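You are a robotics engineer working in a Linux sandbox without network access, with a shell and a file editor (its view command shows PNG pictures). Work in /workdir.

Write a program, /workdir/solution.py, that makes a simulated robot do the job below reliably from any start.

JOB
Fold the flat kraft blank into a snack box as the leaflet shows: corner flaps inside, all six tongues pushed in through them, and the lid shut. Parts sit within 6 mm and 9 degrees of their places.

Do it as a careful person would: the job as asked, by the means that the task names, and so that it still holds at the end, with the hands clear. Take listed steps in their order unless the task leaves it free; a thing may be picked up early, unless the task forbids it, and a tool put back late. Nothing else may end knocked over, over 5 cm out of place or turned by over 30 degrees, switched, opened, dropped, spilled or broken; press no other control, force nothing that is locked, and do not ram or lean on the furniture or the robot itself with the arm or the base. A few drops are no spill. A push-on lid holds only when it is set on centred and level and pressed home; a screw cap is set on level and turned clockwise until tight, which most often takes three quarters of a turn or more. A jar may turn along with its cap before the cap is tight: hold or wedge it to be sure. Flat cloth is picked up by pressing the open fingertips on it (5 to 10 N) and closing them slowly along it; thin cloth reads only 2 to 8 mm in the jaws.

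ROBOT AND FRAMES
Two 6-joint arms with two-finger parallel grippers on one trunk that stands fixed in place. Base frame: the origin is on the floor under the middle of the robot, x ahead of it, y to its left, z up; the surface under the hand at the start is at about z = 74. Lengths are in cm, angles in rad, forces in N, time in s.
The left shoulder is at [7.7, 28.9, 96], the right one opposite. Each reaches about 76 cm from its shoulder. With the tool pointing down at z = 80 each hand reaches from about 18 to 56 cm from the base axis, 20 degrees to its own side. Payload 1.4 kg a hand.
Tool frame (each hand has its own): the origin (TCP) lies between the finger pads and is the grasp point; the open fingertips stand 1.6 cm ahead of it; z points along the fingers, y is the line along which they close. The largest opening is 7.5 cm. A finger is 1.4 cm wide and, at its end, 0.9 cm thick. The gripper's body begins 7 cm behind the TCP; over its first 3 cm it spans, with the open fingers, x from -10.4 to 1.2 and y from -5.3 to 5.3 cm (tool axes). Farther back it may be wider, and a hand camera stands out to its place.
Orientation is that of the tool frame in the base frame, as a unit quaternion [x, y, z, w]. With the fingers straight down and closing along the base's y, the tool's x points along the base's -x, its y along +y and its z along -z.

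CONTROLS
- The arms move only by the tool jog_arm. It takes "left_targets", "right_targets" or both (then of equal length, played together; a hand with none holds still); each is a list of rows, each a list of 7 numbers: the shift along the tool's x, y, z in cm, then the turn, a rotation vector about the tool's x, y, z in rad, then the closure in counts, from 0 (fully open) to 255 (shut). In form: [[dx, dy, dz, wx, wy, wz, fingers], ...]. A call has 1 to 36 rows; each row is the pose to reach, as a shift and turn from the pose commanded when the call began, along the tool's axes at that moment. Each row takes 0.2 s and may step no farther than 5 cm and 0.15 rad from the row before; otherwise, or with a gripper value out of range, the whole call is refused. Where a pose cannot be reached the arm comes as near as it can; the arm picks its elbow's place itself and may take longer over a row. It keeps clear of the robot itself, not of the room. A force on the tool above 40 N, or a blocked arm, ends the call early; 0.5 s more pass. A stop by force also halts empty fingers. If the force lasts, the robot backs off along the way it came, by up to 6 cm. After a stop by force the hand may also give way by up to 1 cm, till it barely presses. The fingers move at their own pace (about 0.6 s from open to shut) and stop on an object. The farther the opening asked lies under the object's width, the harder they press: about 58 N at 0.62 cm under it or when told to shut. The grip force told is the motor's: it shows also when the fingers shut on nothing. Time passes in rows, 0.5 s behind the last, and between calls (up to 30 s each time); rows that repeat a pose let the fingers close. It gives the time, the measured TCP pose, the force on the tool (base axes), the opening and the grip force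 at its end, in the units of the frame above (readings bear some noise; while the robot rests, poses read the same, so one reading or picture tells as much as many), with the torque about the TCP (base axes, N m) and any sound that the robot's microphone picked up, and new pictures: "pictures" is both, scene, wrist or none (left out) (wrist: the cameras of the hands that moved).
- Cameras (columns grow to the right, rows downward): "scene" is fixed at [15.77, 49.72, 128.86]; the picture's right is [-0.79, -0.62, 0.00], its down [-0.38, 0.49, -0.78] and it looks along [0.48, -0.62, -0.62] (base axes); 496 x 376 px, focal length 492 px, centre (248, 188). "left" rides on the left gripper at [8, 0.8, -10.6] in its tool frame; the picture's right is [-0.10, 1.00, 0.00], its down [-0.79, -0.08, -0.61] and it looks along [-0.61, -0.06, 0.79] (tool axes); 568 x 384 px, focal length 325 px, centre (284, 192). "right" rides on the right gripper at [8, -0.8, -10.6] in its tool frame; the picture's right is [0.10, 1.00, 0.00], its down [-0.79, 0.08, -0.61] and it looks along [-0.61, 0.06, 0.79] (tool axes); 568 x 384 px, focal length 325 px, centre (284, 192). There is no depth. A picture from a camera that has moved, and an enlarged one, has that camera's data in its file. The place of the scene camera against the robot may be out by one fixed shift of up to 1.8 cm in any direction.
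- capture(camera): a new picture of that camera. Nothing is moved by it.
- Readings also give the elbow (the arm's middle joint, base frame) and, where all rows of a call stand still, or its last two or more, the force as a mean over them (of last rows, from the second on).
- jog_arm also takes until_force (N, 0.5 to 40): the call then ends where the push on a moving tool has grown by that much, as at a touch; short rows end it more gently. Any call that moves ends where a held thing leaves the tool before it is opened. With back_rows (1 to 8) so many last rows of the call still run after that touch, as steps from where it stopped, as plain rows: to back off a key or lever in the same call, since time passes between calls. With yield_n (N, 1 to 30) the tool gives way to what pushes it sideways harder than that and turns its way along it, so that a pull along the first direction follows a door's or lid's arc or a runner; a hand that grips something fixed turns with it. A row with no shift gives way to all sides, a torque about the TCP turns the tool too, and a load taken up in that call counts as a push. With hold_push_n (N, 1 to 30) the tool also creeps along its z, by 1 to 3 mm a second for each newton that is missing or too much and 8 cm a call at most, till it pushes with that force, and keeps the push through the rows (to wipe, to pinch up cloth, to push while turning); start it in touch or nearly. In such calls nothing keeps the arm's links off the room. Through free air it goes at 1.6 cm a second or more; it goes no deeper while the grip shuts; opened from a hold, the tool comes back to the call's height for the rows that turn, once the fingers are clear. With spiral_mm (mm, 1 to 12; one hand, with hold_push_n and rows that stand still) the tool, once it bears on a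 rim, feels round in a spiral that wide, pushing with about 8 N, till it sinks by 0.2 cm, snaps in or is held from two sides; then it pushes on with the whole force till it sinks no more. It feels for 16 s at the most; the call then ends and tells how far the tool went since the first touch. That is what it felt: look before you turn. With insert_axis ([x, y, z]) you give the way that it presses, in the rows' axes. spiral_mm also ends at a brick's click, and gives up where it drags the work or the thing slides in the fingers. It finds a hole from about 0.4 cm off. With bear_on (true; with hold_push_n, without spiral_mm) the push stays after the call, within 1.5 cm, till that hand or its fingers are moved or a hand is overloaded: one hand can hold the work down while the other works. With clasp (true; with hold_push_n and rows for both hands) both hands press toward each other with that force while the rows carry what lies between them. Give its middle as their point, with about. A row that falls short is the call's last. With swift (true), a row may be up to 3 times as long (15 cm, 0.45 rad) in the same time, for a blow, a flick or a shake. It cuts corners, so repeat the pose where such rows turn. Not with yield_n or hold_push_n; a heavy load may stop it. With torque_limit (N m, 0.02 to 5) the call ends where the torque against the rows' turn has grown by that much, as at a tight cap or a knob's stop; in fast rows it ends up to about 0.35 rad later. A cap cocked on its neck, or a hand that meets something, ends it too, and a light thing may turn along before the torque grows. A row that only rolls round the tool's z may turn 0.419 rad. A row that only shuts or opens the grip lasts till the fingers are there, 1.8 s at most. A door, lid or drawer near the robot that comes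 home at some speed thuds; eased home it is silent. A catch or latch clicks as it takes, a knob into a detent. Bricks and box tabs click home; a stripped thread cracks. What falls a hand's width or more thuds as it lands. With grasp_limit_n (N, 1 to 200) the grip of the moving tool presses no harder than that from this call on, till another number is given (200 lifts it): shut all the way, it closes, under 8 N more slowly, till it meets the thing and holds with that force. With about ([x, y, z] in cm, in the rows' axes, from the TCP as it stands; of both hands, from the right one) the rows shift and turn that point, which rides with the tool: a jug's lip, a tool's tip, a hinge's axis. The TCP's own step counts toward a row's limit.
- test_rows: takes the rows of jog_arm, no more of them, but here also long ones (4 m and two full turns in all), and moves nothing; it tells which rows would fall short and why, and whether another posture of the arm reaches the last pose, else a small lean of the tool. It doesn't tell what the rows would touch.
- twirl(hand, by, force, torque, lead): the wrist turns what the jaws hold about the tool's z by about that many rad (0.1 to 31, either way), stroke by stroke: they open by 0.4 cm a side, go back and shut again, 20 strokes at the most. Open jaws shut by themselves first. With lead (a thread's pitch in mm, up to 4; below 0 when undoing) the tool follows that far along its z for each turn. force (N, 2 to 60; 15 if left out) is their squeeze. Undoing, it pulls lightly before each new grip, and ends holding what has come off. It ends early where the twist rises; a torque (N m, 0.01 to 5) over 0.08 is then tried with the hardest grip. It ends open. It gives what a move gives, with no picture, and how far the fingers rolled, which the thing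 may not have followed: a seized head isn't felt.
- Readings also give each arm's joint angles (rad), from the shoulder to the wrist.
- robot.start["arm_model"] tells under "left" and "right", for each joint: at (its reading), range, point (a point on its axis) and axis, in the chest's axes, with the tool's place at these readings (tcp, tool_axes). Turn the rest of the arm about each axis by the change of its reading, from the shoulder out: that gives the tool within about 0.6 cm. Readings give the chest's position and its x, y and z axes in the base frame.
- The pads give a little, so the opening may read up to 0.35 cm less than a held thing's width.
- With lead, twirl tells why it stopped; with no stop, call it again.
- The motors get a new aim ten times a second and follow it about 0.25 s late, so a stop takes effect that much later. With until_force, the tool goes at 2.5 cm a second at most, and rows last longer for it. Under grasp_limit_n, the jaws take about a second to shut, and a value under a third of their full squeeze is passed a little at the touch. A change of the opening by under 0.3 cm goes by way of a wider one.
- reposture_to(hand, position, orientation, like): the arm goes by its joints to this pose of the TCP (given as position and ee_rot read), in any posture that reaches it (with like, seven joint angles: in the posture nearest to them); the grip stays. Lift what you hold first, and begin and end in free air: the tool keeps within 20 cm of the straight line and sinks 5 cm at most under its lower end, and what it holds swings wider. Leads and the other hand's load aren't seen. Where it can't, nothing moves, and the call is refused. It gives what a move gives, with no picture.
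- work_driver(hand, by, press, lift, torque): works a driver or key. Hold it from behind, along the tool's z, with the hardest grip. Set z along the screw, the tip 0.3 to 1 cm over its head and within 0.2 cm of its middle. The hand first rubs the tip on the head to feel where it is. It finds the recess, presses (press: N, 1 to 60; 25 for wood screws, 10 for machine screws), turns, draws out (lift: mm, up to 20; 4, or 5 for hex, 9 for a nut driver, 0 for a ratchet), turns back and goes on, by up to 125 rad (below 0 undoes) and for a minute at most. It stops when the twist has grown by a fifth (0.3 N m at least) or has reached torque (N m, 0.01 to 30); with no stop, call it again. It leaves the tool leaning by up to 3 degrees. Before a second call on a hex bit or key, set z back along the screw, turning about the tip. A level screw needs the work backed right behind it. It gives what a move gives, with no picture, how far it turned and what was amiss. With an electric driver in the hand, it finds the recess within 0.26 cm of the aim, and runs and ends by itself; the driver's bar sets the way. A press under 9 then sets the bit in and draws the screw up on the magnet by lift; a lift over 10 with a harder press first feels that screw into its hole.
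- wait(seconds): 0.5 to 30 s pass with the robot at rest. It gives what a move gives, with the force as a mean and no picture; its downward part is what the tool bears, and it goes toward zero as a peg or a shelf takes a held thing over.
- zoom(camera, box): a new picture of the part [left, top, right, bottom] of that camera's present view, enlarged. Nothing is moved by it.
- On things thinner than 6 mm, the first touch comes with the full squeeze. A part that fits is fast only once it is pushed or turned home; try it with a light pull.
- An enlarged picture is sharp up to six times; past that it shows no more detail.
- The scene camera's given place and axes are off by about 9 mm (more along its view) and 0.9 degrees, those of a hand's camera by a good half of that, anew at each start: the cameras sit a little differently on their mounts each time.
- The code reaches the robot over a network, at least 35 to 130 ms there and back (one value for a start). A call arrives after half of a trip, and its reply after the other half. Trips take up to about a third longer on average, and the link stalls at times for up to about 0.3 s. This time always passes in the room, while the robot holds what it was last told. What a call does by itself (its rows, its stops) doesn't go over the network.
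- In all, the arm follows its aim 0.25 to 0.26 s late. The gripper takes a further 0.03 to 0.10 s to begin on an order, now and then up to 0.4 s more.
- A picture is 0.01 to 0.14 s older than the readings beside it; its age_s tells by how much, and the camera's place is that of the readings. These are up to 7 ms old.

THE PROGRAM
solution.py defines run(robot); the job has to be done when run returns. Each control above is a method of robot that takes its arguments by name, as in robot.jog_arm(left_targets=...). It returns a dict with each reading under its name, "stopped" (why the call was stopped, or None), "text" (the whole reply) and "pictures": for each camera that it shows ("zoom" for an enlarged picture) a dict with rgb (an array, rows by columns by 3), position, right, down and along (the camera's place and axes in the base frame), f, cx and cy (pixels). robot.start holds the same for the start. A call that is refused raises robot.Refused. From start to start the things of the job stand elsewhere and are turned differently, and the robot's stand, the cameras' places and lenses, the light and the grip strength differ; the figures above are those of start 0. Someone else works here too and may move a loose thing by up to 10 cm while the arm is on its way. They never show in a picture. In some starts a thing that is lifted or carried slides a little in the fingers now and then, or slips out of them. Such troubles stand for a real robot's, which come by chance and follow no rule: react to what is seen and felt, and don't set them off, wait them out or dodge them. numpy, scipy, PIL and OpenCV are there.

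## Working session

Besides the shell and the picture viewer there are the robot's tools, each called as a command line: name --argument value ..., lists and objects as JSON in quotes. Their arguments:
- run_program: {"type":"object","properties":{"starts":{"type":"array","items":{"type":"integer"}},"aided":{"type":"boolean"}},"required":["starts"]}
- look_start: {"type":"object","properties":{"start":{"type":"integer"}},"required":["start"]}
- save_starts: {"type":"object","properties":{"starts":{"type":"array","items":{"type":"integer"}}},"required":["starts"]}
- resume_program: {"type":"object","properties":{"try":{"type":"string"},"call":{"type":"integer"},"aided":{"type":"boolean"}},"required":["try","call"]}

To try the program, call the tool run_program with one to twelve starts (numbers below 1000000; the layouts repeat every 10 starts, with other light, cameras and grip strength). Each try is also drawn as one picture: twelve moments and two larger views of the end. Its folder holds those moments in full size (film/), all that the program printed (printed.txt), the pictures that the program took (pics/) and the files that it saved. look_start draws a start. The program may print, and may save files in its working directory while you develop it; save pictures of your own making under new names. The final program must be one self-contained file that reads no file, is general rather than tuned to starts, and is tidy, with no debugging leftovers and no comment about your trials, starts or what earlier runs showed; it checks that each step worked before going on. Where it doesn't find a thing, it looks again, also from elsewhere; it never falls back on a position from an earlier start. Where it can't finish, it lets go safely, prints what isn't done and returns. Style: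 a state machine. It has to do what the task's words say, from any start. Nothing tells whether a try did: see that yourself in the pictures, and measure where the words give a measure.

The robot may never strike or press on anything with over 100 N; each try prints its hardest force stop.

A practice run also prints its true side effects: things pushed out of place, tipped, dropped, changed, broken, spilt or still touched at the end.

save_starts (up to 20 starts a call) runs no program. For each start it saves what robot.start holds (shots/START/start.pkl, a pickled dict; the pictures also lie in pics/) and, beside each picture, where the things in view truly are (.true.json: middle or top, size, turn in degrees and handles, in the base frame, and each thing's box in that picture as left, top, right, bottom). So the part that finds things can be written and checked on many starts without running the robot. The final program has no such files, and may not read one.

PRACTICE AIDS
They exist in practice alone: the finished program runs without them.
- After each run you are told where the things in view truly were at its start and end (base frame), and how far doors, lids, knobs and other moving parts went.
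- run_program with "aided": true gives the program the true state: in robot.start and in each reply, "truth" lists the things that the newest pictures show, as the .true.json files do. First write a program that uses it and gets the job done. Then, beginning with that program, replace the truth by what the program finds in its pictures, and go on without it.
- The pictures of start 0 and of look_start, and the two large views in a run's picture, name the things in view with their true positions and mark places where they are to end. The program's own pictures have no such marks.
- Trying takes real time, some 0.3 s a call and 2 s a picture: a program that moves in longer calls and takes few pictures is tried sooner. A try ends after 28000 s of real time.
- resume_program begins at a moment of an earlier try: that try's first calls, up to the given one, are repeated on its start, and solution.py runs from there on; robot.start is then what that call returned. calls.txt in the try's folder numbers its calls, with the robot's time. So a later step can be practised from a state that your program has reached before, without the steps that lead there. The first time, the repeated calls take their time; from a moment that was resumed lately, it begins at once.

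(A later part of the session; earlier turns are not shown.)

```bash
cd /workdir; sed -n 1,330p src/h_work.py
```

```text
from g_plan import *  # DEV

# ---------------------------------------------------------------- strokes

MIRROR = np.diag([1.0, -1, 1])
ONE_FINGER = 2.5  # The opening at which one finger works alone.
POKE = 69  # How far a skirt's tongue is pushed in, in degrees: the table allows no more. It springs back to about 40.
# How deep a finger goes in over a wall's tongue, and how far toward the lid. After a miss the next is tried.
HOLDS = ((0.6, 0.18), (0.6, 0.3), (0.55, 0), (0.5, 0.2), (0.6, -0.15))


def held(hand, heading, dip, roll):
    """Tool axes from the left hand's heading, dip and roll in degrees; the right hand's are their mirror image."""
    R = turn(Z, heading) @ turn(Y, dip - 90) @ DOWN @ turn(Z, roll)
    return R if hand.model.side > 0 else MIRROR @ R @ MIRROR


def grid(hand, headings, dips, rolls):
    return np.array([held(hand, heading, dip, roll) for heading in headings for dip in dips for roll in rolls])


def from_above(hand):
    return grid(hand, range(-90, 1, 15), (35, 45, 55, 65, 75), range(-120, 121, 30))


def from_the_side(hand):
    """Tool axes with which to push toward the other hand, and how much each is disliked."""
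    return grid(hand, range(-90, -29, 15), (15, 25, 35), range(-120, 121, 30)), lambda R: hand.model.side * R[:, 1, 2]


def lower_finger(R):
    return -np.sign(R[2, 1])


def on_panel(name, along, inset):
    """A point of a panel: so far along its crease from the middle, and so far in from its outer edge."""
    _, point, way, (x0, x1, y0, y1) = PARTS[name]
    length = (x1 - x0) * abs(way[0]) + (y1 - y0) * abs(way[1])
    return vec(*point) + (length - inset) * vec(*way) + along * np.abs(way[::-1])


def bearing(card, name, point, **options):
    """The station at which the fingertips bear on the outside of a panel."""
    return Touch(card, card.at(name, point, -0.05), -card.frames[name].R[:, 2], without=(name,), **options)


def carry(card, name, point, **options):
    """The station at which the jaws lie on both sides of a panel. The stroke's axes are then the panel's own."""
    return Touch(card, card.at(name, point), ride=card.frames[name].R, without=(name,), **options)


def glide(start, goal, count, lead=1.8):
    """Poses of the card from start to goal, with the shift ahead of the turn."""
    return [Pose(start.toward(goal, min(1, lead * t)).p, start.toward(goal, t).R) for t in np.linspace(0, 1, count)]


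def pinch_axes(name, slants):
    """Axes, in a panel's frame, of jaws that take its outer edge, at these slants in degrees."""
    way = vec(*PARTS[name][2], 0)
    return np.array([turn(Z, slant) @ aim(-way, y=side * Z) for slant in slants for side in (1, -1)])


def slip_under(card, name, along, finger, depth=0.6):
    """Stations at which one finger comes down beside a panel's outer edge and slides under it."""
    def station(inset, height, **options):
        x, y, _ = card.at(name, on_panel(name, along, inset))
        return Touch(card, vec(x, y, TABLE + height), Z, ONE_FINGER, finger, **options)
    edge = card.at(name, on_panel(name, along, 0))[2] - TABLE
    low = max(0.08, edge - 1.3)
    return [station(-1.3, edge + 1.5), station(-1.3, low), station(depth, low, without=(name,))]


class Drag:
    """A stroke in which the jaws hold a panel and carry the card through the stations.

    A panel that lies low is first lifted from below, while the other hand pins the floor."""

    def __init__(self, hand, card, name, along, stations, axes, low):
        self.hand, self.name, self.stations, self.axes = hand, name, stations, axes
        self.lying, self.under = stations[0].ride @ axes, []
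        if low:
            finger, point = lower_finger(self.lying), on_panel(name, along, 1.0)
            self.under = slip_under(card, name, along, finger)
            self.rise = [bearing(card.folded(**{name: angle}), name, point, gap=ONE_FINGER, finger=finger)
                         for angle in (22, 30, 38)]
            self.pin_at = (-0.2 * point[0], 3)
            self.beside = [(self.under[1].pose(self.lying), ONE_FINGER), (stations[0].pose(axes), ONE_FINGER)]


class Lift:
    """A stroke in which the side of the shut fingers bears on a panel's edge, lifts it and lays the panel over.

    The cards are the states that it goes through. The hand dips along the crease, and leans outward by so many
    degrees at the panel's slopes of 25, 90, 150 and 180. From the slope `upright` on, the fingertips bear on its face."""

    def __init__(self, hand, cards, name, along, dip, leans, upright=45, inset=0.8):
        first, side, edge = cards[0], hand.model.side, on_panel(name, along, 0)
        self.out = first.pose.R @ (*PARTS[name][2], 0)
        crease = np.cross(Z, self.out)
        ahead = crease * np.sign(crease @ (1, -side, 0))
        heading = np.c_[ahead, np.cross(Z, ahead), Z]

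        def slope(card):
            way = card.frames[name].R @ (*PARTS[name][2], 0)
            return 90 + np.degrees(np.arctan2(-way @ self.out, way[2]))

        def axes(card):
            return turn(crease, np.interp(slope(card), (25, 90, 150, 180), leans)) @ heading @ held(hand, 0, dip, 0)

        def on_edge(card, away=0.0, up=0.0):
            corner = (TIP_HALF, -np.sign(axes(card)[:, 1] @ self.out) * TIP_THICK / 2, 0)
            return Touch(card, card.at(name, edge) + away * self.out + (up - below) * Z, lead=corner,
                         ride=axes(card), without=(name,))

        def on_face(card):
            point = on_panel(name, along, np.interp(slope(card), (90, 120), (0.8, inset)))
            return bearing(card, name, point, ride=axes(card))

        below = np.clip(first.at(name, edge)[2] - TABLE - 0.03, 0, 0.8)
        self.on_table = below < 0.8
        self.above, self.beside, self.begun = on_edge(first, 1.0, 2.5), on_edge(first, 1.0), on_edge(first, 0, 0.7)
        self.met = on_edge(first)
        self.rise = [on_edge(card) for card in cards if 16 < slope(card) <= upright - 20]
        self.over = [on_face(card) for card in cards if slope(card) > upright]
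        self.stations = [self.beside, on_edge(first, -1.5), self.over[0]] + self.rise[::-3] + self.over[::-3]


def tongue_jaws(hand, card, tongue, bend, slant):
    """For jaws at `bend` degrees to a tongue's panel: their frame at its root (x along the fingers' way,
    z toward the finger that lies on the panel's edge), their axes, and how high that edge is in the frame."""
    panel, root, way, _ = PARTS[tongue]
    way = vec(*way, 0)
    frame = card.folded(**{tongue: bend}).frames[tongue] @ Pose((*root, 0), np.c_[way, np.cross(Z, way), Z])
    strip = np.abs(on_panel(panel, 0, 0)[0] - root[0])
    return frame, aim(X, y=-hand.model.side * Z) @ turn(Y, -slant), strip * np.sin(np.radians(bend))


def finger_corner(axes, slant, depth):
    """Where, in the frame of a tongue, a slanting finger's corner lies when it is so deep in and in the middle."""
    short, long = depth * np.tan(np.radians(slant)), depth / np.tan(np.radians(slant))
    return depth * X + (min(long, 2 * TIP_HALF / np.cos(np.radians(slant)) - short) - short) / 2 * np.cross(axes[:, 1], X)


def tongue_clamp(hand, card, tongue, bend, hold=HOLDS[0], slant=25, gap=None, back=0.0):
    """The station at which the jaws hold the strip between a tongue's root and the panel's edge."""
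    frame, axes, edge = tongue_jaws(hand, card, tongue, bend, slant)
    corner = finger_corner(axes, slant, hold[0]) + (0, -hand.model.side * hold[1], edge / 2)
    return Touch(card, frame @ corner, gap=gap or edge + 0.1,
                 lead=(TIP_HALF, 0, back), ride=frame.R @ axes, without=(PARTS[tongue][0],))


def tongue_poke(hand, card, tongue, angle, bend=POKE, slant=25, depth=0.5, back=0.0):
    """The station at which the lower finger of the open hand, at `bend` to the panel, holds a tongue at an angle."""
    frame, axes, _ = tongue_jaws(hand, card, tongue, bend, slant)
    point = tongue_jaws(hand, card, tongue, angle, slant)[0] @ finger_corner(axes, slant, depth)
    return Touch(card, point, gap=OPEN, lead=(TIP_HALF, hand.model.side * OPEN / 2, back), ride=frame.R @ axes,
                 without=(PARTS[tongue][0],))


def tongue_rule(hand, card, tongue, bend, reach, slant=25, gap=3.0):
    """The station at which one finger lies on the panel's edge like a rule and reaches so far over the tongue."""
    frame, axes, edge = tongue_jaws(hand, card, tongue, bend, slant)
    return Touch(card, frame @ (reach, 0, edge - 0.15 - gap / 2), gap=gap, lead=(0, 0, -0.5), ride=frame.R @ axes,
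                 without=(PARTS[tongue][0],))


# ---------------------------------------------------------------- the hands at the card

class Work:
    """What the hands do at the card. With the lid toward the robot, the left hand has the card's right side."""

    def __init__(self, rig, card, things):
        """The card is as it is believed to be, and `seen` as it last was seen. `worked` holds the creases that may
        have changed, `bent` the tongues that are yet to be measured. `waver` grows with each trouble in a row,
        and lets other plans than the best have their turn."""
        self.rig, self.card, self.seen, self.things = rig, card, card, things
        self.worked, self.bent, self.waver = set(), [], 0

    def best(self, costs, scale=0.4):
        return np.argmin(costs + scale * self.waver * RANDOM.uniform(size=len(costs)))

    def hand_at(self, name):
        return self.rig.left if name[-1] == "R" else self.rig.right

    def room(self, hand, beside=None):
        """What the hand has to keep clear of, with the other hand where it is, or at some stations."""
        other = self.rig.other(hand)
        places = [(other.goal, other.gap)] if beside is None else [(other.joints_for(p), gap) for p, gap in beside]
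        return Room(hand, self.things, other, places)

    def alone(self, hand):
        return [(self.parked(self.rig.other(hand)), SHUT)]

    def choose(self, hand, touches, choices, liking=lambda R: 0, beside=None, free=False):
        """The best of some tool axes for a stroke. Where they are free and room is short, others near them are tried."""
        room = self.room(hand, beside)
        cost, worst = stroke_cost(room, touches, choices, liking)
        for spread in (0.1, 0.05) if free and worst[np.argmin(cost)] > 0 else ():
            choices = np.array([rot(RANDOM.normal(0, spread * (k > 0), 3)) @ R
                                for R in choices[np.argsort(cost)[:4]] for k in range(20)])
            cost, worst = stroke_cost(room, touches, choices, liking)
        best = self.best(cost)
        DEV.say("choose", hand, touches[0].ride @ choices[best], cost[best], worst[best])  # DEV
        if not np.isfinite(cost[best]):
            raise Trouble(f"the {hand.name} hand has no way to reach the card")
        return choices[best]

    def pick(self, hand, strokes, beside=None):
        """The best of some strokes, each given with its stations and a cost of its own."""
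        room = self.room(hand, beside)
        costs = [stroke_cost(room, stations)[0][0] + cost for _, stations, cost in strokes]
        if not np.isfinite(min(costs)):
            raise Trouble(f"the {hand.name} hand has no way to reach the card")
        DEV.say("pick", hand, strokes[np.argmin(costs)][1][0].ride, min(costs), stroke_cost(room, strokes[np.argmin(costs)][1])[1][0])  # DEV
        return strokes[self.best(costs)][0]

    def go(self, hand, pose, gap=SHUT, detours=2):
        """Bring a hand to a pose through free air. Where the robot's own guard holds it back, it takes another way."""
        end = hand.joints_for(pose)
        if np.abs(end - hand.goal).max() > 1e-3 or gap != hand.gap:
            task = self.room(hand), hand.goal, end, max(gap, hand.gap), self.card
            way = find_way(*task, 4, 3) or find_way(*task, -9, 7)
            if way is None:
                raise Trouble(f"the {hand.name} hand finds no free way")
            DEV.way(self, hand, task, way)  # DEV
            try:
                self.rig.play({hand: hand.swing(way, gap)})
            except HeldBack:
                if not detours:
                    raise
                return self.go(hand, pose, gap, detours - 1)
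            if np.linalg.norm(hand.pose.p - pose.p) > 0.5:
                DEV.note("LAG", hand.name, hand.pose.p - pose.p, hand.checks, hand.goal)  # DEV
                self.rig.await_rest(hand)
                DEV.note("REST", hand.name, hand.pose.p - pose.p)  # DEV
            hand.check()

    def follow(self, hand, touches, axes=np.eye(3), step=1.0, rest=0):
        """Run through the stations, and take the card to be as at the last."""
        self.rig.move(hand, *[touch.pose(axes) for touch in touches], step=step, rest=rest)
        self.card = touches[-1].card

    def parked(self, hand):
        return Pose((33, 24 * hand.model.side, 90), held(hand, -20, 75, 0))

    def overlook(self, hand):
        return Pose((41, 10 * hand.model.side, 95), held(hand, -60, 80, 0))

    def stand_aside(self, hand):
        self.go(hand, Pose((28, 36 * hand.model.side, 97), DOWN))

    def park(self, hand):
        self.go(hand, self.parked(hand))

    def withdraw(self, hand, distance=3.0):
        """Draw a hand back along its fingers, or, where the arm does not allow that, as nearly so as it can."""
        hand.push, back = np.zeros(3), -hand.target.R[:, 2]
        ways = [unit(back + share * aside) for share in (0, 0.4, 0.8, 1.6) for aside in (Z, X, -X)]
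        ends = [hand.target.shifted(distance * way) for way in ways]
        self.rig.move(hand, next((end for end in ends if hand.model.joints_for(end) is not None), ends[0]), step=0.7)

    def pin(self, hand, cards, name, point, beside, force=12, choices=None, leaving=(), waiting=None):
        """Press on a panel that lies on the table, so that it stays there while the other hand works beside.

        That hand first goes to where it is waiting. A wrist that stands over the fingertips presses hardest."""
        touches = [Touch(card, card.at(name, point, 0.03), Z) for card in cards]
        axes = self.choose(hand, touches + list(leaving), from_above(hand) if choices is None else choices,
                           lambda R: 0.04 * np.linalg.norm(R[:, :2] @ WRIST_IN_HAND, axis=1), beside, free=True)
        if waiting:
            self.park(hand)
        self.go(self.rig.other(hand), *waiting or self.alone(hand)[0])
        self.go(hand, touches[0].pose(axes).shifted(3 * Z))
        self.confirm(hand)
        self.follow(hand, touches[:1], axes, step=0.7)
        self.rig.press(hand, -force * Z)
        return axes

    def unpin(self, hand):
        self.rig.press(hand, 0 * Z)
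        self.rig.move(hand, hand.target.backed(1.5).shifted(2 * Z))

    def look_at(self, hand, point):
        nominal = held(hand, -65, 78, 0)
        touch = Touch(self.card, point, lead=hand.model.camera_in_hand() @ (0, -6, 28))
        axes = self.choose(hand, [touch], grid(hand, range(-95, -15, 15), (62, 70, 78, 86), (-15, 0, 15)),
                           lambda R: 2 * (3 - (R * nominal).sum((1, 2))))
        self.go(hand, touch.pose(axes))

    def look_from(self, hand, eye, point):
        """Bring the camera to a place, with the fingers opened out of its way."""
        camera = hand.model.camera_in_hand()
        touch, way = Touch(self.card, eye, gap=OPEN, lead=camera.p), unit(point - eye)
        axes = self.choose(hand, [touch], grid(hand, range(-90, 91, 15), range(66, 99, 8), range(-60, 61, 20)),
                           lambda R: 6 * np.linalg.norm(way @ R @ camera.R - unit((0, -0.3, 1)), axis=1))
        self.go(hand, touch.pose(axes), OPEN)

    def vantages(self, hand, count):
        """Poses over the blank whose views tell most about the arm's model, the first from high above."""
        model, random, room = hand.model, np.random.default_rng(1), self.room(hand)
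        eye, middle, found = model.camera_in_hand(), self.card.at("back", (0, 6)), []
        for _ in range(1500):
            R = held(hand, *random.uniform((-90, 30, -120), (20, 90, 120)))
            lead = eye @ (random.uniform(20, 30) * vec(0, -0.25, 1))
            pose = Pose(middle + random.uniform(-4, 4, 3) * (1, 1, 0) - R @ lead, R)
            q = model.joints_for(pose, 0.2) if (R @ eye.R)[2, 2] < -0.5 and pose.p[2] > TABLE + 6 else None
            if q is None or q[2] < 0.6:
                continue
            if room.shortfall(q[None], pose.p[None], R[None], SHUT, np.zeros((0, 3)))[0] < -3.5:
                found.append((pose, q, model.camera_slopes(q) * CAL_SPREAD * np.repeat((10, 300), 3)[:, None]))
        known, chosen = np.eye(len(CAL_MEAN)), []
        while found and len(chosen) < count:
            gains = [np.linalg.slogdet(known + slopes.T @ slopes)[1] for _, _, slopes in found]
            chosen.append(found.pop(np.argmax(gains)))
            known += chosen[-1][2].T @ chosen[-1][2]
        poses, q = [self.overlook(hand)], hand.goal
        while chosen:
            pose, q, _ = chosen.pop(np.argmin([np.abs(item[1] - q) @ LEVERS for item in chosen]))
            poses.append(pose)
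        return poses

    def survey(self, focus, doubtful=()):
        """Look at the card with both hands, about a panel's middle, and fit its state."""
        views = []
        for hand in self.rig.hands:
            self.park(hand)
        for hand in self.rig.hands:
            self.look_at(hand, self.card.corners(focus).mean(0) + 2 * hand.model.side * Y)
            views.append(self.rig.view(hand))
        if DEV.fake: return DEV.pretend(self)  # DEV
        self.worked.update(doubtful)
```

```bash
cd /workdir; sed -n 330,625p src/h_work.py; head -3 /tmp/d?.txt | grep -E "LAYOUT|==>"
```

```text
        self.worked.update(doubtful)
        fit = recognise(self.card, views, doubtful, self.worked)
        if fit.share() < 0.85:
            fit = max(fit, recognise(self.seen, views, doubtful, self.worked), key=Fit.merit)
        DEV.fitted(self, fit)  # DEV
        if fit.share() < (0.68 if fit.card.upright() else 0.75):  # The edges inside a standing box are dim.
            raise Trouble("the card is not to be seen")
        self.card = self.seen = fit.card

    def sight(self, hand, free=()):
        """The card as this hand sees it from where it is, which takes out what its arm's model misses there."""
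        view = self.rig.view(hand)
        if DEV.fake: return self.card  # DEV
        believed = view.pose
        view.align(self.card, 40)

        def refine(guess):
            return Fit(guess, [view], STILL, dict.fromkeys(free, 4), (0.5, 0.5, 0.5, 2, 2, 2))

        fit = mend(refine(self.card), refine, free)
        error = fit.views[0].pose @ believed.inv()
        DEV.sighted(self, hand, fit, error, free)  # DEV
        if min(fit.share(), fit.share(free or NAMES)) < 0.7 or np.linalg.norm(error @ hand.pose.p - hand.pose.p) > 1.2:
            raise Trouble("the card is not where it was")
        return fit.card.moved(error.inv() @ fit.card.pose)

    def confirm(self, hand):
        """Just before a hand touches the card, make sure that it has not been moved since it was last seen."""
        view = self.rig.view(hand)
        if DEV.fake: return  # DEV
        DEV.confirm(self, hand, view)  # DEV
        hits, shown = Fit(self.card, [view], STILL, dict.fromkeys(PANELS[1:], 4), (0.5, 0.5, 0.5, 2, 2, 2)).support()
        DEV.note("confirm", hand.name, hits, shown, round(hits / max(shown, 1), 2))  # DEV
        if hits < 0.72 * shown - 5 and self.waver < 2:
            raise Trouble("the card is not where it was")

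    def plan_lift(self, hand, cards, name, along):
        lifts = [(Lift(hand, cards, name, along, dip, (-5, lean, lean, 0)), -0.01 * lean - 0.005 * dip)
                 for dip in (50, 55, 60, 70, 80) for lean in (30, 45)]
        return self.pick(hand, [(lift, lift.stations, cost) for lift, cost in lifts], self.alone(hand))

    def catch(self, hand, lift, force):
        """Bring the fingers against the panel's edge and begin to lift it. Gives how far off they met it."""
        rig = self.rig
        for down in (3, 4, 5, 4, 5) if lift.on_table else (0,):
            self.go(hand, lift.above.pose())
            rig.move(hand, lift.beside.pose(), step=0.6)
            rig.press(hand, -down * Z)
            rig.move(hand, lift.met.pose(), step=0.4)
            for share in (1, 0.5):
                rig.press(hand, -share * down * Z - (force + 0.35 * down) * lift.out)
                if (hand.pose.p - hand.target.p) @ lift.out < 0.3:
                    break
            offset = hand.pose.p - hand.target.p
            DEV.note("edge", down, offset @ lift.out, offset[2])  # DEV
            if not lift.on_table:
                return np.zeros(3)
            if offset @ lift.out > -1:
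                offset = np.clip(offset @ lift.out, -0.5, 0.3) * lift.out + np.clip(offset[2], -0.5, 0.5) * Z
                hand.push = 0.6 * Z - force * lift.out
                rig.move(hand, lift.begun.pose().shifted(offset), step=0.3)
                DEV.note("begun", (hand.pose.p - hand.target.p) @ lift.out, (hand.pose.p - hand.target.p)[2])  # DEV
                if (hand.pose.p - hand.target.p) @ lift.out > -1:
                    return offset
            rig.press(hand, 0 * Z)
            rig.move(hand, hand.target.shifted(2.5 * Z))
        raise Trouble("the fingers do not catch the card's edge")

    def lift(self, hand, lift, force):
        """Make a lifting stroke, up to where the fingertips come to bear on the panel's face."""
        offset = self.catch(hand, lift, force)
        hand.push = -0.8 * force * lift.out
        self.rig.move(hand, *[touch.pose().shifted(offset) for touch in lift.rise], lift.over[0].pose(), step=0.4)
        DEV.note("risen", (hand.pose.p - hand.target.p) @ lift.out, (hand.pose.p - hand.target.p)[2])  # DEV
        hand.push = 0 * Z

    def fold(self, name, last, rest, base, pin_at, beside=()):
        """With its base pinned, lay a side panel or a flap over to the last angle, so that it springs back to rest."""
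        hand = self.hand_at(name)
        other, before = self.rig.other(hand), self.card
        flat = before.folded(**{base: 0})
        cards = [flat.folded(**{name: angle}) for angle in np.linspace(flat.angles[name], last, 17)]
        lift = self.plan_lift(hand, cards, name, 0.4 * name.startswith("lidflap"))
        self.pin(other, [flat, cards[-1]], base, pin_at,
                 [(touch.pose(), touch.gap) for touch in lift.stations + list(beside)])
        self.lift(hand, lift, 3 * (flat.angles[name] < 45))
        self.follow(hand, lift.over[1:], step=0.8, rest=1)
        self.rig.settle(hand)
        DEV.truth("over", name); DEV.shot(self)  # DEV
        self.rig.call("wait", seconds=4)
        self.follow(hand, [touch for touch in lift.over[::-1] if touch.card.angles[name] > rest - 8])
        self.card = before.folded(**{name: rest, base: min(before.angles[base], 9)})
        self.withdraw(hand)

    def crease(self, tongue, hold, rule):
        """Bend an upright side wall's tongue in too far with the jaws, and smooth it back to its proper angle."""
        rig, hand, wall, before = self.rig, self.hand_at(tongue), PARTS[tongue][0], self.card
        entry = np.clip(before.angles[wall] - 34, 28, 42)
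        self.go(hand, tongue_clamp(hand, before, tongue, entry, hold, gap=ONE_FINGER, back=2.5).pose(), ONE_FINGER)
        rig.settle(hand)
        seen = self.sight(hand, [wall])
        pushed, upright = seen.folded(**{wall: 93}), seen.folded(**{wall: 79})
        self.follow(hand, [tongue_clamp(hand, seen, tongue, entry, hold)], step=0.4, rest=1)
        rig.settle(hand)
        DEV.truth("entered", wall, tongue, hand=hand)  # DEV
        rig.grip(hand, SHUT, grasp_limit_n=4)
        DEV.truth("gripped", wall, tongue, hand=hand)  # DEV
        self.follow(hand, [tongue_clamp(hand, pushed, tongue, 57, hold)], step=0.3, rest=8)
        DEV.truth("swept", wall, tongue, hand=hand)  # DEV
        self.follow(hand, [tongue_clamp(hand, upright, tongue, 42, hold)], step=0.3)
        DEV.truth("back", wall, tongue, hand=hand)  # DEV
        rig.move(hand, tongue_rule(hand, upright, tongue, 42, -0.3).pose(), step=0.5, gap=3.0, rest=2)
        DEV.truth("opened", wall, tongue, hand=hand)  # DEV
        self.follow(hand, [tongue_rule(hand, upright, tongue, rule, reach) for reach in (-0.3, 1.7)], step=0.4, rest=5)
        DEV.truth("ruled", wall, tongue, hand=hand)  # DEV
        rig.grip(hand, 5.0)
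        self.withdraw(hand, 4.5)
        DEV.truth("left", wall, tongue, hand=hand)  # DEV
        self.card, self.bent = before.folded(**{tongue: 65, wall: 76}), self.bent + [tongue]

    def poke(self, tongue, force=3.5):
        """Push a skirt's tongue in through the flap behind it, while the other hand holds the lip.

        The finger drags the skirt outward as it leaves, and so it then presses the skirt back."""
        rig, hand, skirt, before = self.rig, self.hand_at(tongue), PARTS[tongue][0], self.card
        holder, inward = rig.other(hand), -hand.model.side * Y
        self.go(hand, tongue_poke(hand, before.folded(**{skirt: 90}), tongue, 0, back=2.5).pose(), OPEN)
        rig.settle(hand)
        seen = self.sight(hand, [skirt, "lip"])
        if seen.angles["lip"] < 78:
            raise Trouble("the lip is not held upright")
        upright = seen.folded(**{skirt: 90})
        first = tongue_poke(hand, seen, tongue, 0).point - tongue_poke(hand, upright, tongue, 0).point
        rig.move(hand, tongue_poke(hand, upright, tongue, 0).pose().shifted(first - 0.3 * inward), step=0.4, rest=1)
        rig.settle(hand)
        rig.press(holder, -12 * Z)
        for angle in (0, 20, 40, 55, POKE):
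            touch = tongue_poke(hand, upright, tongue, angle)
            share = min(1, 0.4 + angle / 30)
            hand.push = force * share * (max(0.5, np.cos(np.radians(angle))) * inward + np.sin(np.radians(angle)) * Z)
            holder.push = -12 * Z - 0.7 * (hand.push @ inward) * inward
            rig.play({hand: hand.line([touch.pose()], 0.1), holder: [(holder.goal, SHUT)]}, 2)
            DEV.note("poke", angle, hand.pose.p - hand.target.p, holder.pose.p - holder.target.p)  # DEV
        DEV.truth("poked", "lip", skirt, tongue, "lidflap" + skirt[-1], hand=hand); DEV.shot(self)  # DEV
        rig.call("wait", seconds=2)
        hand.push, holder.push = 0 * Z, -5 * Z
        rig.play({hand: hand.line([tongue_poke(hand, upright, tongue, 45).pose()], 0.1), holder: [(holder.goal, SHUT)]}, 3)
        DEV.truth("eased", "lip", skirt, tongue, "lidflap" + skirt[-1], hand=hand)  # DEV
        self.withdraw(hand)
        DEV.truth("unpoked", "lip", skirt, tongue, "lidflap" + skirt[-1], hand=hand)  # DEV
        beside = tongue_poke(hand, upright, tongue, 0).pose().shifted(-2 * upright.pose.R[:, 1])
        rig.move(hand, beside.backed(2), beside, step=0.5)
        rig.press(hand, 3 * inward)
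        rig.call("wait", seconds=2)
        self.withdraw(hand)
        DEV.truth("smoothed", "lip", skirt, tongue, "lidflap" + skirt[-1], hand=hand)  # DEV
        self.card, self.bent = before.folded(**{tongue: 38}), self.bent + [tongue]

    def gauge(self, tongue):
        """Measure a tongue: a wall's slantwise from across the card, a skirt's from above."""
        hand, panel = self.hand_at(tongue), PARTS[tongue][0]
        if panel.startswith("skirt"):
            eye, free, most = (-3, -6 * hand.model.side, 22), (panel, "lidflap" + panel[-1], "lip"), 75
        else:
            hand, eye, free, most = self.rig.other(hand), (-12, -20 * hand.model.side, 15), (), 100
        point = self.card.at(tongue, TONGUES[tongue].mean(0))
        self.park(self.rig.other(hand))
        self.look_from(hand, point + eye, point)
        view = self.rig.close_up(hand, point, 2.5)
        if DEV.fake: return  # DEV
        DEV.store(self, view, "zoom_" + tongue)  # DEV
        self.card = self.seen = self.card.folded(**{tongue: gauge_tongue(self.card, tongue, view, free, most) - 1.5})
        DEV.gauged(self, tongue)  # DEV

    def pinch_stroke(self, hand, cards, name, along=0.0, depth=1.0, gap=ONE_FINGER, beside=None, slants=range(-45, 46, 15)):
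        stations = [carry(card, name, on_panel(name, along, depth), gap=gap) for card in cards]
        return stations, self.choose(hand, stations, pinch_axes(name, slants), beside=beside)

    def pinch(self, hand, stations, axes, force=8):
        """Take a panel's outer edge between the jaws and carry it through these stations."""
        self.go(hand, stations[0].pose(axes).backed(3.2), stations[0].gap)
        self.rig.settle(hand, 0.2)
        self.confirm(hand)
        self.follow(hand, stations[:1], axes, 0.6)
        self.rig.grip(hand, SHUT, grasp_limit_n=force)
        self.follow(hand, stations[1:] or stations, axes, 0.8, 1)

    def let_go(self, hand):
        self.rig.grip(hand, ONE_FINGER)
        self.withdraw(hand)

    def lean_out(self, name, last, rest, base, pin_at):
        """With its base pinned, bend an upright panel back to the last angle, so that it springs forward to rest."""
        hand, before = self.hand_at(name), self.card
        cards = [before.folded(**{name: angle, base: 0}) for angle in np.linspace(before.angles[name], last, 5)]
        stations, axes = self.pinch_stroke(hand, cards, name, beside=self.alone(hand))
        self.pin(self.rig.other(hand), cards[:1], base, pin_at, [(touch.pose(axes), touch.gap) for touch in stations[::4]])
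        self.pinch(hand, *self.pinch_stroke(hand, cards, name))
        DEV.truth("leant", name)  # DEV
        self.rig.call("wait", seconds=2)
        self.let_go(hand)
        self.card = before.folded(**{name: rest})

    def squeeze(self, force):
        """Let the hands push toward each other."""
        for hand in self.rig.hands:
            hand.push = -force * hand.model.side * Y
        self.rig.play({hand: [(hand.goal, hand.gap)] for hand in self.rig.hands}, 4)

    def clasp(self, poses, force=3.0):
        """Take the box between both hands, by its side walls, and carry it through these poses."""
        rig, shut, ways = self.rig, self.card.folded(wallL=90, wallR=90), {}
        for side in SIDES:
            hand, wall = self.hand_at(side), "wall" + side
            stations = [bearing(shut.moved(pose), wall, on_panel(wall, 1.3, 1.3), ride=pose.R @ poses[0].R.T)
                        for pose in poses]
            axes = self.choose(hand, stations[::4], *from_the_side(hand), self.alone(hand))
            ways[hand] = [touch.pose(axes) for touch in stations]
        for hand in rig.hands:
            self.park(hand)
        for hand in rig.hands:
            self.go(hand, ways[hand][0].shifted(3 * hand.model.side * Y))
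            self.confirm(hand)
        rig.play({hand: hand.line(ways[hand][:1], 0.3) for hand in rig.hands})
        DEV.truth("clasp", "floor", "front", "wallL", "wallR", "frontflapL", "frontflapR", "backflapL", "backflapR")  # DEV
        self.squeeze(force)
        DEV.truth("squeezed", "floor", "front", "wallL", "wallR", "frontflapL", "frontflapR", "backflapL", "backflapR"); DEV.shot(self)  # DEV
        rig.play({hand: [(hand.joints_for(pose), SHUT) for pose in ways[hand]] for hand in rig.hands}, 1)
        self.card = shut.moved(poses[-1])
        self.squeeze(0)
        rig.play({hand: hand.line([hand.target.shifted(3 * hand.model.side * Y)], 0.4) for hand in rig.hands})

    def crowding(self, plan):
        """How hard it is for the other hand to pin the floor while a drag's hand lifts its panel."""
        if not plan.under:
            return 0
        other = self.rig.other(plan.hand)
        touch = Touch(self.card, self.card.at("floor", plan.pin_at, 0.03), Z)
        cost, worst = stroke_cost(self.room(other, plan.beside), [touch], from_above(other))
        return max(np.min(cost + 2 * np.maximum(worst + 0.8, 0)), 0)

    def plan_drag(self, goal):
        """The grip that slides the open card farthest toward a pose."""
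        rig, card, plans = self.rig, self.card, []
        for hand, name, along in ((rig.right, "wallL", 0), (rig.left, "wallR", 0), (rig.right, "front", -4),
                                  (rig.right, "front", 0), (rig.right, "front", 4)):
            room, point = self.room(hand, self.alone(hand)), on_panel(name, along, 1.0)
            low = card.angles[name] < 45
            raised = card.folded(**{name: 50}) if low else card
            if low and card.at(name, on_panel(name, along, 0))[2] < TABLE + 1:
                continue
            stations = [carry(raised.moved(pose), name, point, gap=ONE_FINGER) for pose in glide(card.pose, goal, 19)]
            choices = pinch_axes(name, (-30, -15, 0, 15, 30))
            costs = np.maximum.accumulate([stroke_cost(room, [touch], choices)[0] for touch in stations[::2]])
            for k, axes in enumerate(choices):
                count = np.sum(costs[:, k] < 1)
                if count > 1:
                    plan = Drag(hand, card, name, along, stations[:2 * count - 1], axes, low)
                    cost = costs[count - 1, k] - count + 0.3 * abs(k // 2 - 2)
                    cost += stroke_cost(room, plan.under, plan.lying[None])[0][0] if low else 0
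                    cost += DEV.dislike.get((name, self.tries["place", None]), 0)  # DEV
                    plans.append((cost, plan))
        plans.sort(key=lambda item: item[0])
        costs = []
        for cost, plan in plans:
            if cost < min(costs, default=np.inf) + 2 * self.waver:
                costs.append(cost + self.crowding(plan))
        if not np.isfinite(costs).any():
            raise Trouble("no hand can take hold of the card")
        DEV.note("drag", *[f"{p.hand.name} {p.name} {len(p.stations)} {bool(p.under)} {min(costs):.1f}" for p in [plans[np.argmin(costs)][1]]])  # DEV
        return plans[self.best(costs, 2)][1]

    def drag(self, goal):
        """Take the open card by a panel and slide it toward a pose, as far as one grip goes. Gives that panel."""
        rig, card, plan = self.rig, self.card, self.plan_drag(goal)
        hand, other = plan.hand, rig.other(plan.hand)
        if plan.under:
            self.pin(other, [card], "floor", plan.pin_at, plan.beside, 8,
                     waiting=(plan.under[0].pose(plan.lying), ONE_FINGER))
            self.follow(hand, plan.under[1:2], plan.lying, rest=1)
            rig.settle(hand)
            self.follow(hand, plan.under[2:] + plan.rise, plan.lying, 0.6)
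            self.follow(hand, plan.stations[:1], plan.axes, 0.6, 1)
            rig.grip(hand, SHUT, grasp_limit_n=25)
            self.unpin(other)
            self.park(other)
        else:
            self.park(other)
            self.pinch(hand, plan.stations[:1], plan.axes, 25)
        self.follow(hand, plan.stations[1:], plan.axes, 1.5, 1)
        DEV.shot(self)  # DEV
        self.let_go(hand)
        self.card = card.folded(**{plan.name: 25 if plan.under else card.angles[plan.name]}).moved(self.card.pose)
        return plan.name
==> /tmp/d0.txt <==
==> /tmp/d1.txt <==
==> /tmp/d2.txt <==
==> /tmp/d3.txt <==
==> /tmp/d4.txt <==
==> /tmp/d5.txt <==
==> /tmp/d7.txt <==
==> /tmp/d8.txt <==
==> /tmp/d9.txt <==
```

```bash
cd /workdir; cat src/e_motion.py src/devhook.py
```

```text
from d_vision import *  # DEV

# ---------------------------------------------------------------- moving

SHUT, OPEN, WIDEST = 0.0, 7.5, 7.5
FRICTION = vec(2, 5.5, 3.5, 4.5, 3.5, 3.3) / 1000  # How far each joint trails its command, in rad.
STIFFNESS = vec(80, 80, 80, 10, 10, 10) * 100  # Of each joint, in N cm a rad.
LEVERS = vec(40, 35, 30, 22, 18, 9)  # About how far the hand moves with each joint, in cm a rad.
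LONGEST_ROW = vec(4.7, 0.143)  # In cm and in rad.
MOST_LEAD = vec(8, 0.12)  # An arm that trails its command by much more, in cm or in rad at a joint, counts as blocked.


class Trouble(Exception):
    """A step did not go as planned."""


class HeldBack(Trouble):
    """The robot stopped an arm short of itself."""


class Hand:
    """One arm: its model, what it was last told and what it last read."""

    def __init__(self, name, reply):
        self.name, self.model = name, ArmModel(1 if name == "left" else -1)
        self.read(reply)
        self.halt(self.reading)
        self.gap, self.checks = OPEN, 1000

    def read(self, reply):
        self.reading = Pose(reply[self.name + "_position"],
                            Rotation.from_quat(reply[self.name + "_ee_rot"]).as_matrix())
        q = np.delete(vec(*reply[self.name + "_joint angles"]), 2)
        pose, points, axes = self.model.forward(q)
        tcp = pose.backed(TIP).p
        slopes = np.cross(axes, tcp - points).T
        self.q = q + slopes.T @ np.linalg.solve(slopes @ slopes.T + 100 * np.eye(3), self.reading.p - tcp)
        self.opening, self.force = reply[self.name + "_opening"], vec(*reply[self.name + "_force"])  # DEV

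    def halt(self, sent):
        """Give up the present goal and take up from where the hand is. The robot holds the pose `sent`."""
        self.sent, self.goal, self.trim, self.checks = sent, self.q, np.zeros(6), 0
        self.push = self.pushing = np.zeros(3)

    def check(self):
        """After a stop, the pose that the robot holds is known only roughly. Each arrival in free air tells more."""
        self.checks = 1 if np.linalg.norm(self.pose.p - self.target.p) > 1 else self.checks + 1
        self.sent = self.sent.toward(self.model.forward(self.q + self.trim)[0].backed(TIP), 1 / self.checks)

    @property
    def pose(self):
        return self.model.true_pose(self.q)

    @property
    def target(self):
        return self.model.true_pose(self.goal)

    def joints_for(self, pose):
        q = self.model.joints_for(pose)
        if q is None:
            raise Trouble(f"the {self.name} hand cannot reach {pose.p.round(1)}")
        return q

    def row(self, q, gap):
        """Take the next aim, led by what friction holds back. Gives the TCP's pose and the closure."""
        moving = np.clip(np.abs(q - self.goal) / FRICTION, 0, 1)
        self.trim = self.trim + moving * (np.sign(q - self.goal) * FRICTION - self.trim)
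        self.goal, self.gap = q, gap
        self.pushing = self.pushing + np.clip(self.push - self.pushing, -1.5, 1.5)
        levers = self.levers(q)
        lead = levers @ self.pushing / STIFFNESS
        lead = lead / max(1, *(np.linalg.norm(lead @ levers), np.abs(lead).max()) / MOST_LEAD)
        return self.model.forward(q + self.trim + lead)[0].backed(TIP), int(round(255 * (1 - gap / WIDEST)))

    def targets(self, aims):
        """The rows of one call, from the TCP's poses and closures."""
        shifts = [(self.sent.inv() @ pose, closure) for pose, closure in aims]
        return [[*map(float, shift.p), *map(float, rotvec(shift.R)), closure] for shift, closure in shifts]

    def levers(self, q):
        pose, points, axes = self.model.forward(q)
        return np.cross(axes, pose.p - points)

    def line(self, poses, step=1.0, gap=None):
        """Joint angles and openings along straight lines through the poses."""
        track, last = [], self.target
        for pose in poses:
            shift, angle = last.gap(pose)
            count = max(1, int(np.ceil(max(shift / step, angle / min(0.11, 0.1 * step)))))
            track += [self.joints_for(last.toward(pose, (k + 1) / count)) for k in range(count)]
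            last = pose
        return [(q, self.gap if gap is None else gap) for q in track]

    def swing(self, joints, gap=None):
        """Joint angles and openings along straight lines in joint space. The opening changes half way."""
        whole, start = [], self.goal
        for end in joints:
            count = 1
            while True:
                track = [start + (end - start) * k / count for k in range(count + 1)]
                poses = [self.model.forward(q)[0] for q in track]
                worst = max(max(shift / 3.2, angle / 0.125) for shift, angle in map(Pose.gap, poses, poses[1:]))
                if worst <= 1:
                    break
                count = max(count + 1, int(count * worst))
            whole, start = whole + track[1:] + [end], end
        return [(q, self.gap if gap is None or 2 * k + 1 < len(whole) else gap) for k, q in enumerate(whole)]


class Rig:
    """The robot with its two hands and three cameras."""

    def __init__(self, robot):
        self.robot = robot
        self.left, self.right = self.hands = Hand("left", robot.start), Hand("right", robot.start)
        for hand in self.hands:
            picture = robot.start["pictures"][hand.name]
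            hand.model.mount = hand.reading.backed(-TIP).inv() @ stated_pose(picture)
            hand.lens = vec(picture["f"], picture["cx"], picture["cy"])

    def other(self, hand):
        return self.right if hand is self.left else self.left

    def call(self, control, **arguments):
        try:
            reply = getattr(self.robot, control)(**arguments)
        except self.robot.Refused as refusal:
            for hand in self.hands:
                hand.halt(hand.sent)
            raise Trouble(f"a call was refused: {refusal}") from refusal
        if "left_position" in reply:
            for hand in self.hands:
                hand.read(reply)
        return reply

    def play(self, tracks, rest=0, **options):
        """Run the hands along their tracks together. A shorter track waits at its end."""
        rows = [[(hand.sent, None) for hand in tracks]]
        for k in range(max(map(len, tracks.values())) + rest):
            steps = [(last, *hand.row(*track[min(k, len(track) - 1)]))
                     for (last, _), (hand, track) in zip(rows[-1], tracks.items())]
            count = 1 + int(np.max([last.gap(pose) / LONGEST_ROW for last, pose, _ in steps]))
            rows += [[(last.toward(pose, (n + 1) / count), closure) for last, pose, closure in steps] for n in range(count)]
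        for first in range(1, len(rows), 36):
            aims = dict(zip(tracks, zip(*rows[first:first + 36])))
            reply = self.call("jog_arm", **{hand.name + "_targets": hand.targets(aims[hand]) for hand in aims}, **options)
            for hand in aims:
                hand.sent = aims[hand][-1][0]
            if reply["stopped"] or "out of reach" in reply["text"]:
                for hand in self.hands if reply["stopped"] else tracks:
                    hand.halt(hand.reading)
                raise Trouble(f"a move was {reply['stopped']}") if reply["stopped"] else HeldBack("a move fell short")

    def move(self, hand, *poses, step=1.0, gap=None, rest=0):
        self.play({hand: hand.line(poses, step, gap)}, rest)

    def grip(self, hand, gap, **options):
        self.play({hand: [(hand.goal, gap)]}, 1, **options)

    def press(self, hand, force):
        """Let a hand that touches something push on it with this force from now on."""
        hand.push = np.array(force, float)
        self.play({hand: [(hand.goal, hand.gap)]}, int(np.abs(hand.push - hand.pushing).max() / 1.5))

    def settle(self, hand, within=0.08, tries=3):
        """Lead the command until the hand has come to its goal."""
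        for _ in range(tries):
            if np.linalg.norm(hand.target.p - hand.pose.p) < within:
                break
            hand.trim = np.clip(hand.trim + 0.9 * (hand.goal - hand.q), -0.03, 0.03)
            self.play({hand: [(hand.goal, hand.gap)]})

    def picture(self, camera, box=None):
        if box is None:
            return self.call("capture", camera=camera)["pictures"][camera]
        return self.call("zoom", camera=camera, box=[int(edge) for edge in box])["pictures"]["zoom"]

    def await_rest(self, hand):
        for _ in range(6):
            before = hand.q
            self.call("wait", seconds=0.5)
            if np.abs(hand.q - before).max() < 0.002:
                break

    def view(self, hand, box=None):
        """What a hand's camera shows, once the arm has come to rest."""
        self.await_rest(hand)
        return View(self.picture(hand.name, box), hand.model.camera(hand.q), None if box is None else 0)

    def scene(self):
        picture = self.picture("scene")
        return View(picture, stated_pose(picture), 1.12)

    def close_up(self, hand, point, radius):
        """An enlarged view of what lies within a radius of a point."""
        seen = hand.model.camera(hand.q).inv() @ point
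        half = radius * hand.lens[0] / seen[2] * vec(1.48, 1)
        middle = np.clip(hand.lens[0] * seen[:2] / seen[2] + hand.lens[1:], half, 2 * hand.lens[1:] - half)
        return self.view(hand, np.r_[middle - half, middle + half])
"""Development-only printing and checking against the truth."""
import numpy as np, time, pickle
class D:
    aided=True; fake=False; rig=None; shots=[]; verbose=True; looks=True; off=None; t0=time.time()
    def say(s,tag,hand,R,cost,worst):
        if s.verbose or worst>0.3:
            import xp; print(f'   {tag} {hand.name[0].upper()} {xp.aer(hand.model.side,R)} {cost:.1f}/{worst:.1f}')
    def note(s,tag,*v): print('  ',tag,*[np.round(x,2) if not isinstance(x,str) else x for x in v])
    def true(s,n=None):
        r=s.rig.robot; t=r.fresh(r.n if n is None else n)
        if 'back' in t: t['floor']=t.pop('back')
        return t
    def truth(s,tag,*names,hand=None):
        if not s.looks or s.fake or not s.aided or (s.looks is not True and tag not in s.looks): return
        r=s.rig.robot; n=r.n+1; b=r.box
        for cam in ([hand.name,s.rig.other(hand).name,'scene'] if hand else ['scene','left','right']):
            s.rig.picture(cam); t=s.true(n); b=r.box
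            if all(k in t for k in names): break
        print('  ',tag,*[f'{k}={t.get(k,"?")}' for k in names],f"box={b[0]['centre'][:2]} {b[0]['yaw']:.0f} t{b[0]['tilt']}" if b and b[1]>=n and not hand else '',f'gap={hand.opening} off={np.round(hand.pose.p-hand.target.p,2)}' if hand else '')
    def shot(s,w,eye=(-45,-10,30)):
        if s.fake:
            import viz; s.shots.append(viz.render(w.card,[(h.pose,h.gap) for h in w.rig.hands],eye,at=w.card.corners('back').mean(0)+[3,0,5]))
    def fitted(s,w,fit):
        import devkit; from a_geom import rotvec
        r=w.rig.robot; t=s.true(r.n-4); c=fit.card; F=c.frames['floor']
        show=[f"{n}={a:.0f}"+(f"({t[n]:.0f})" if n in t and abs(t[n]-a)>1.5 else '' if n in t else '?') for n,a in c.angles.items() if abs(a-w.card.angles[n])>2 or abs(t.get(n,a)-a)>2.5]
        print(f'  SEEN {r.n} t={time.time()-s.t0:.0f}',fit.support(),np.round(c.pose.p[:2],1),'%.1f'%np.degrees(np.arctan2(F.R[1,0],F.R[0,0])),*show)
        devkit.save(f'seen_{r.n}.png',np.hstack([devkit.draw(v,c,1.2) for v in fit.views]))
        for v in fit.views: v.fields={}
        pickle.dump((w.card,[(v.rgb,v.f,v.centre,v.prior) for v in fit.views],t),open(f'seen_{r.n}.pkl','wb'))
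    def sighted(s,w,hand,fit,error,free):
        import devkit
        print('   sight',fit.support(),np.round(error@hand.pose.p-hand.pose.p,2),*[round(fit.card.angles[n],1) for n in free])
        devkit.save(f'sight_{w.rig.robot.n}.png',devkit.draw(fit.views[0],fit.card,1.5))
    def table(s,t,wood,deep,pale,slope):
        import cv2
        im=np.zeros(wood.shape+(3,),'u1'); im[wood]=(150,110,60); im[deep]=(255,220,0); im[pale]=(200,200,255)
        im=cv2.resize(im[::-1,::-1],None,fx=2.4,fy=2.4,interpolation=0); uv=lambda x,y:(int((43.75-y)*4.8),int((81.75-x)*4.8))
        cv2.line(im,uv(t.edge,44),uv(t.edge,-44),(255,0,0)); cv2.line(im,uv(20,t.end),uv(90,t.end),(255,0,0)); cv2.line(im,uv(t.foot+44*slope,44),uv(t.foot-44*slope,-44),(255,0,0))
        for p in t.low: cv2.circle(im,uv(*p[:2]),1,(0,120,0),-1)
        s.map=im; cv2.imwrite('map.png',im[...,::-1])
        print(f'  TABLE edge {t.edge} end {t.end} foot {t.foot:.1f} slope {slope:.2f} low {len(t.low)} ymax {t.low[:,1].max(initial=-99)}')
    resume=None; stop=None; patch=None; cpu0=0
    def begin(s,robot,job=None):
        import devkit,sys,os
        sys.stdout=open('log.txt','w',buffering=1); s.t0=time.time()
        if s.resume:
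            job=pickle.load(open('/workdir/runs/%s/snap_%d.pkl'%s.resume,'rb')); job.__dict__.setdefault('worked',set()); job.__dict__.setdefault('waver',0); job.__dict__.setdefault('bent',[]); job.rig.robot=devkit.Proxy(robot,s.resume[1])
            if s.patch: s.patch(job)
        else: job.rig.robot=devkit.Proxy(robot)
        s.rig=job.rig; s.aided='truth' in robot.start
        return job
    def state(s,w,state,part):
        n=getattr(w.rig.robot,'n',0)
        if not s.fake: pickle.dump(w,open(f'snap_{n}.pkl','wb'))
        print(f'STATE {n} {state.__name__} {part or ""} t={time.time()-s.t0:.0f} cpu={time.process_time():.0f}')
        if s.stop and s.stop(w,state.__name__,part): raise StopIteration
    def trouble(s,w,e):
        import traceback
        print('TROUBLE',getattr(w.rig.robot,'n',0),str(e)[:200].replace('\n',' '),'<',' '.join(f.name for f in traceback.extract_tb(e.__traceback__)[1:]))
        if s.fake: raise StopIteration
    holds=None; dislike={}; rims=False
    def hold(s,tongue,hold,k):
        if s.holds and k==0: hold=s.holds[np.random.default_rng().integers(len(s.holds))]
        print('   HOLD',tongue,hold,k); return hold
    def pretend(s,w):
        a=w.card.angles
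        w.card=w.card.folded(**{k:v for k,v in dict(skirtL=87,skirtR=87,lidflapL=94,lidflapR=94,frontflapL=86,frontflapR=86,backflapL=86,backflapR=86).items() if a[k]>60})
        w.seen=w.card
    def gauged(s,w,tongue):
        print('   GAUGE',tongue,w.card.angles[tongue],s.true(w.rig.robot.n-12).get(tongue,'?'))
    def end(s,w):
        if s.fake: return
        r=w.rig.robot; pickle.dump(w,open(f'snap_{r.n}.pkl','wb')); n=r.n
        print(f'END {n} t={time.time()-s.t0:.0f} cpu={time.process_time():.0f}')
        if not s.aided: return
        import i_job as J
        w.rig.picture('scene')
        if w.card.upright():
            for h in w.rig.hands:
                for hd,dip,roll in ((-90,55,0),(-20,55,0),(-60,78,0)):
                    if all(k in s.true(n) for k in J.NAMES[1:]): break
                    try:
                        w.go(h,J.Touch(w.card,w.card.corners('lid').mean(0)-3*J.Z,lead=h.model.camera_in_hand()@(0,-6,28)).pose(J.held(h,hd,dip,roll))); w.rig.picture(h.name)
                    except J.Trouble: pass
                w.park(h)
        t=s.true(n); old=s.true(0); want=lambda k:36 if 'lidtongue' in k else 65 if 'tongue' in k else 90
        bad=[k for k in J.NAMES[1:] if abs(old.get(k,0)-want(k))>9]
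        print('FINAL','OK' if not bad else 'BAD '+','.join(bad),*[f"{k}={old.get(k,0):.0f}{'' if k in t else '?'}" for k in J.NAMES[1:]],r.box and (r.box[0]['centre'],r.box[0]['yaw'],r.box[0]['tilt']))
    def confirm(s,w,hand,view):
        import traceback
        st=[f.name for f in traceback.extract_stack()]; st=st[len(st)-st[::-1].index('run'):-2]
        pickle.dump((w.card,(view.rgb,view.f,view.centre,view.prior),hand.pose,hand.name,st),open(f'confirm_{w.rig.robot.n}.pkl','wb'))
    ways=None
    def way(s,w,hand,task,way):
        if s.ways is None: return
        room,start=task[:2]; J=np.vstack([np.linspace(a,b,20) for a,b in zip([start]+way,way)]); P=[hand.model.true_pose(q) for q in J]
        b=room.berth(J,np.array([p.p for p in P]),np.array([p.R for p in P])); s.ways.append((hand.name,round(b[0],1),round(b.min(),1),round(b[-1],1),len(way)))
    def store(s,w,view,tag):
        if s.fake: return
        r=w.rig.robot
        pickle.dump((w.card,[(view.rgb,view.f,view.centre,view.prior)],s.true(r.n-8)),open(f'{tag}_{r.n}.pkl','wb'))
DEV=D()
```

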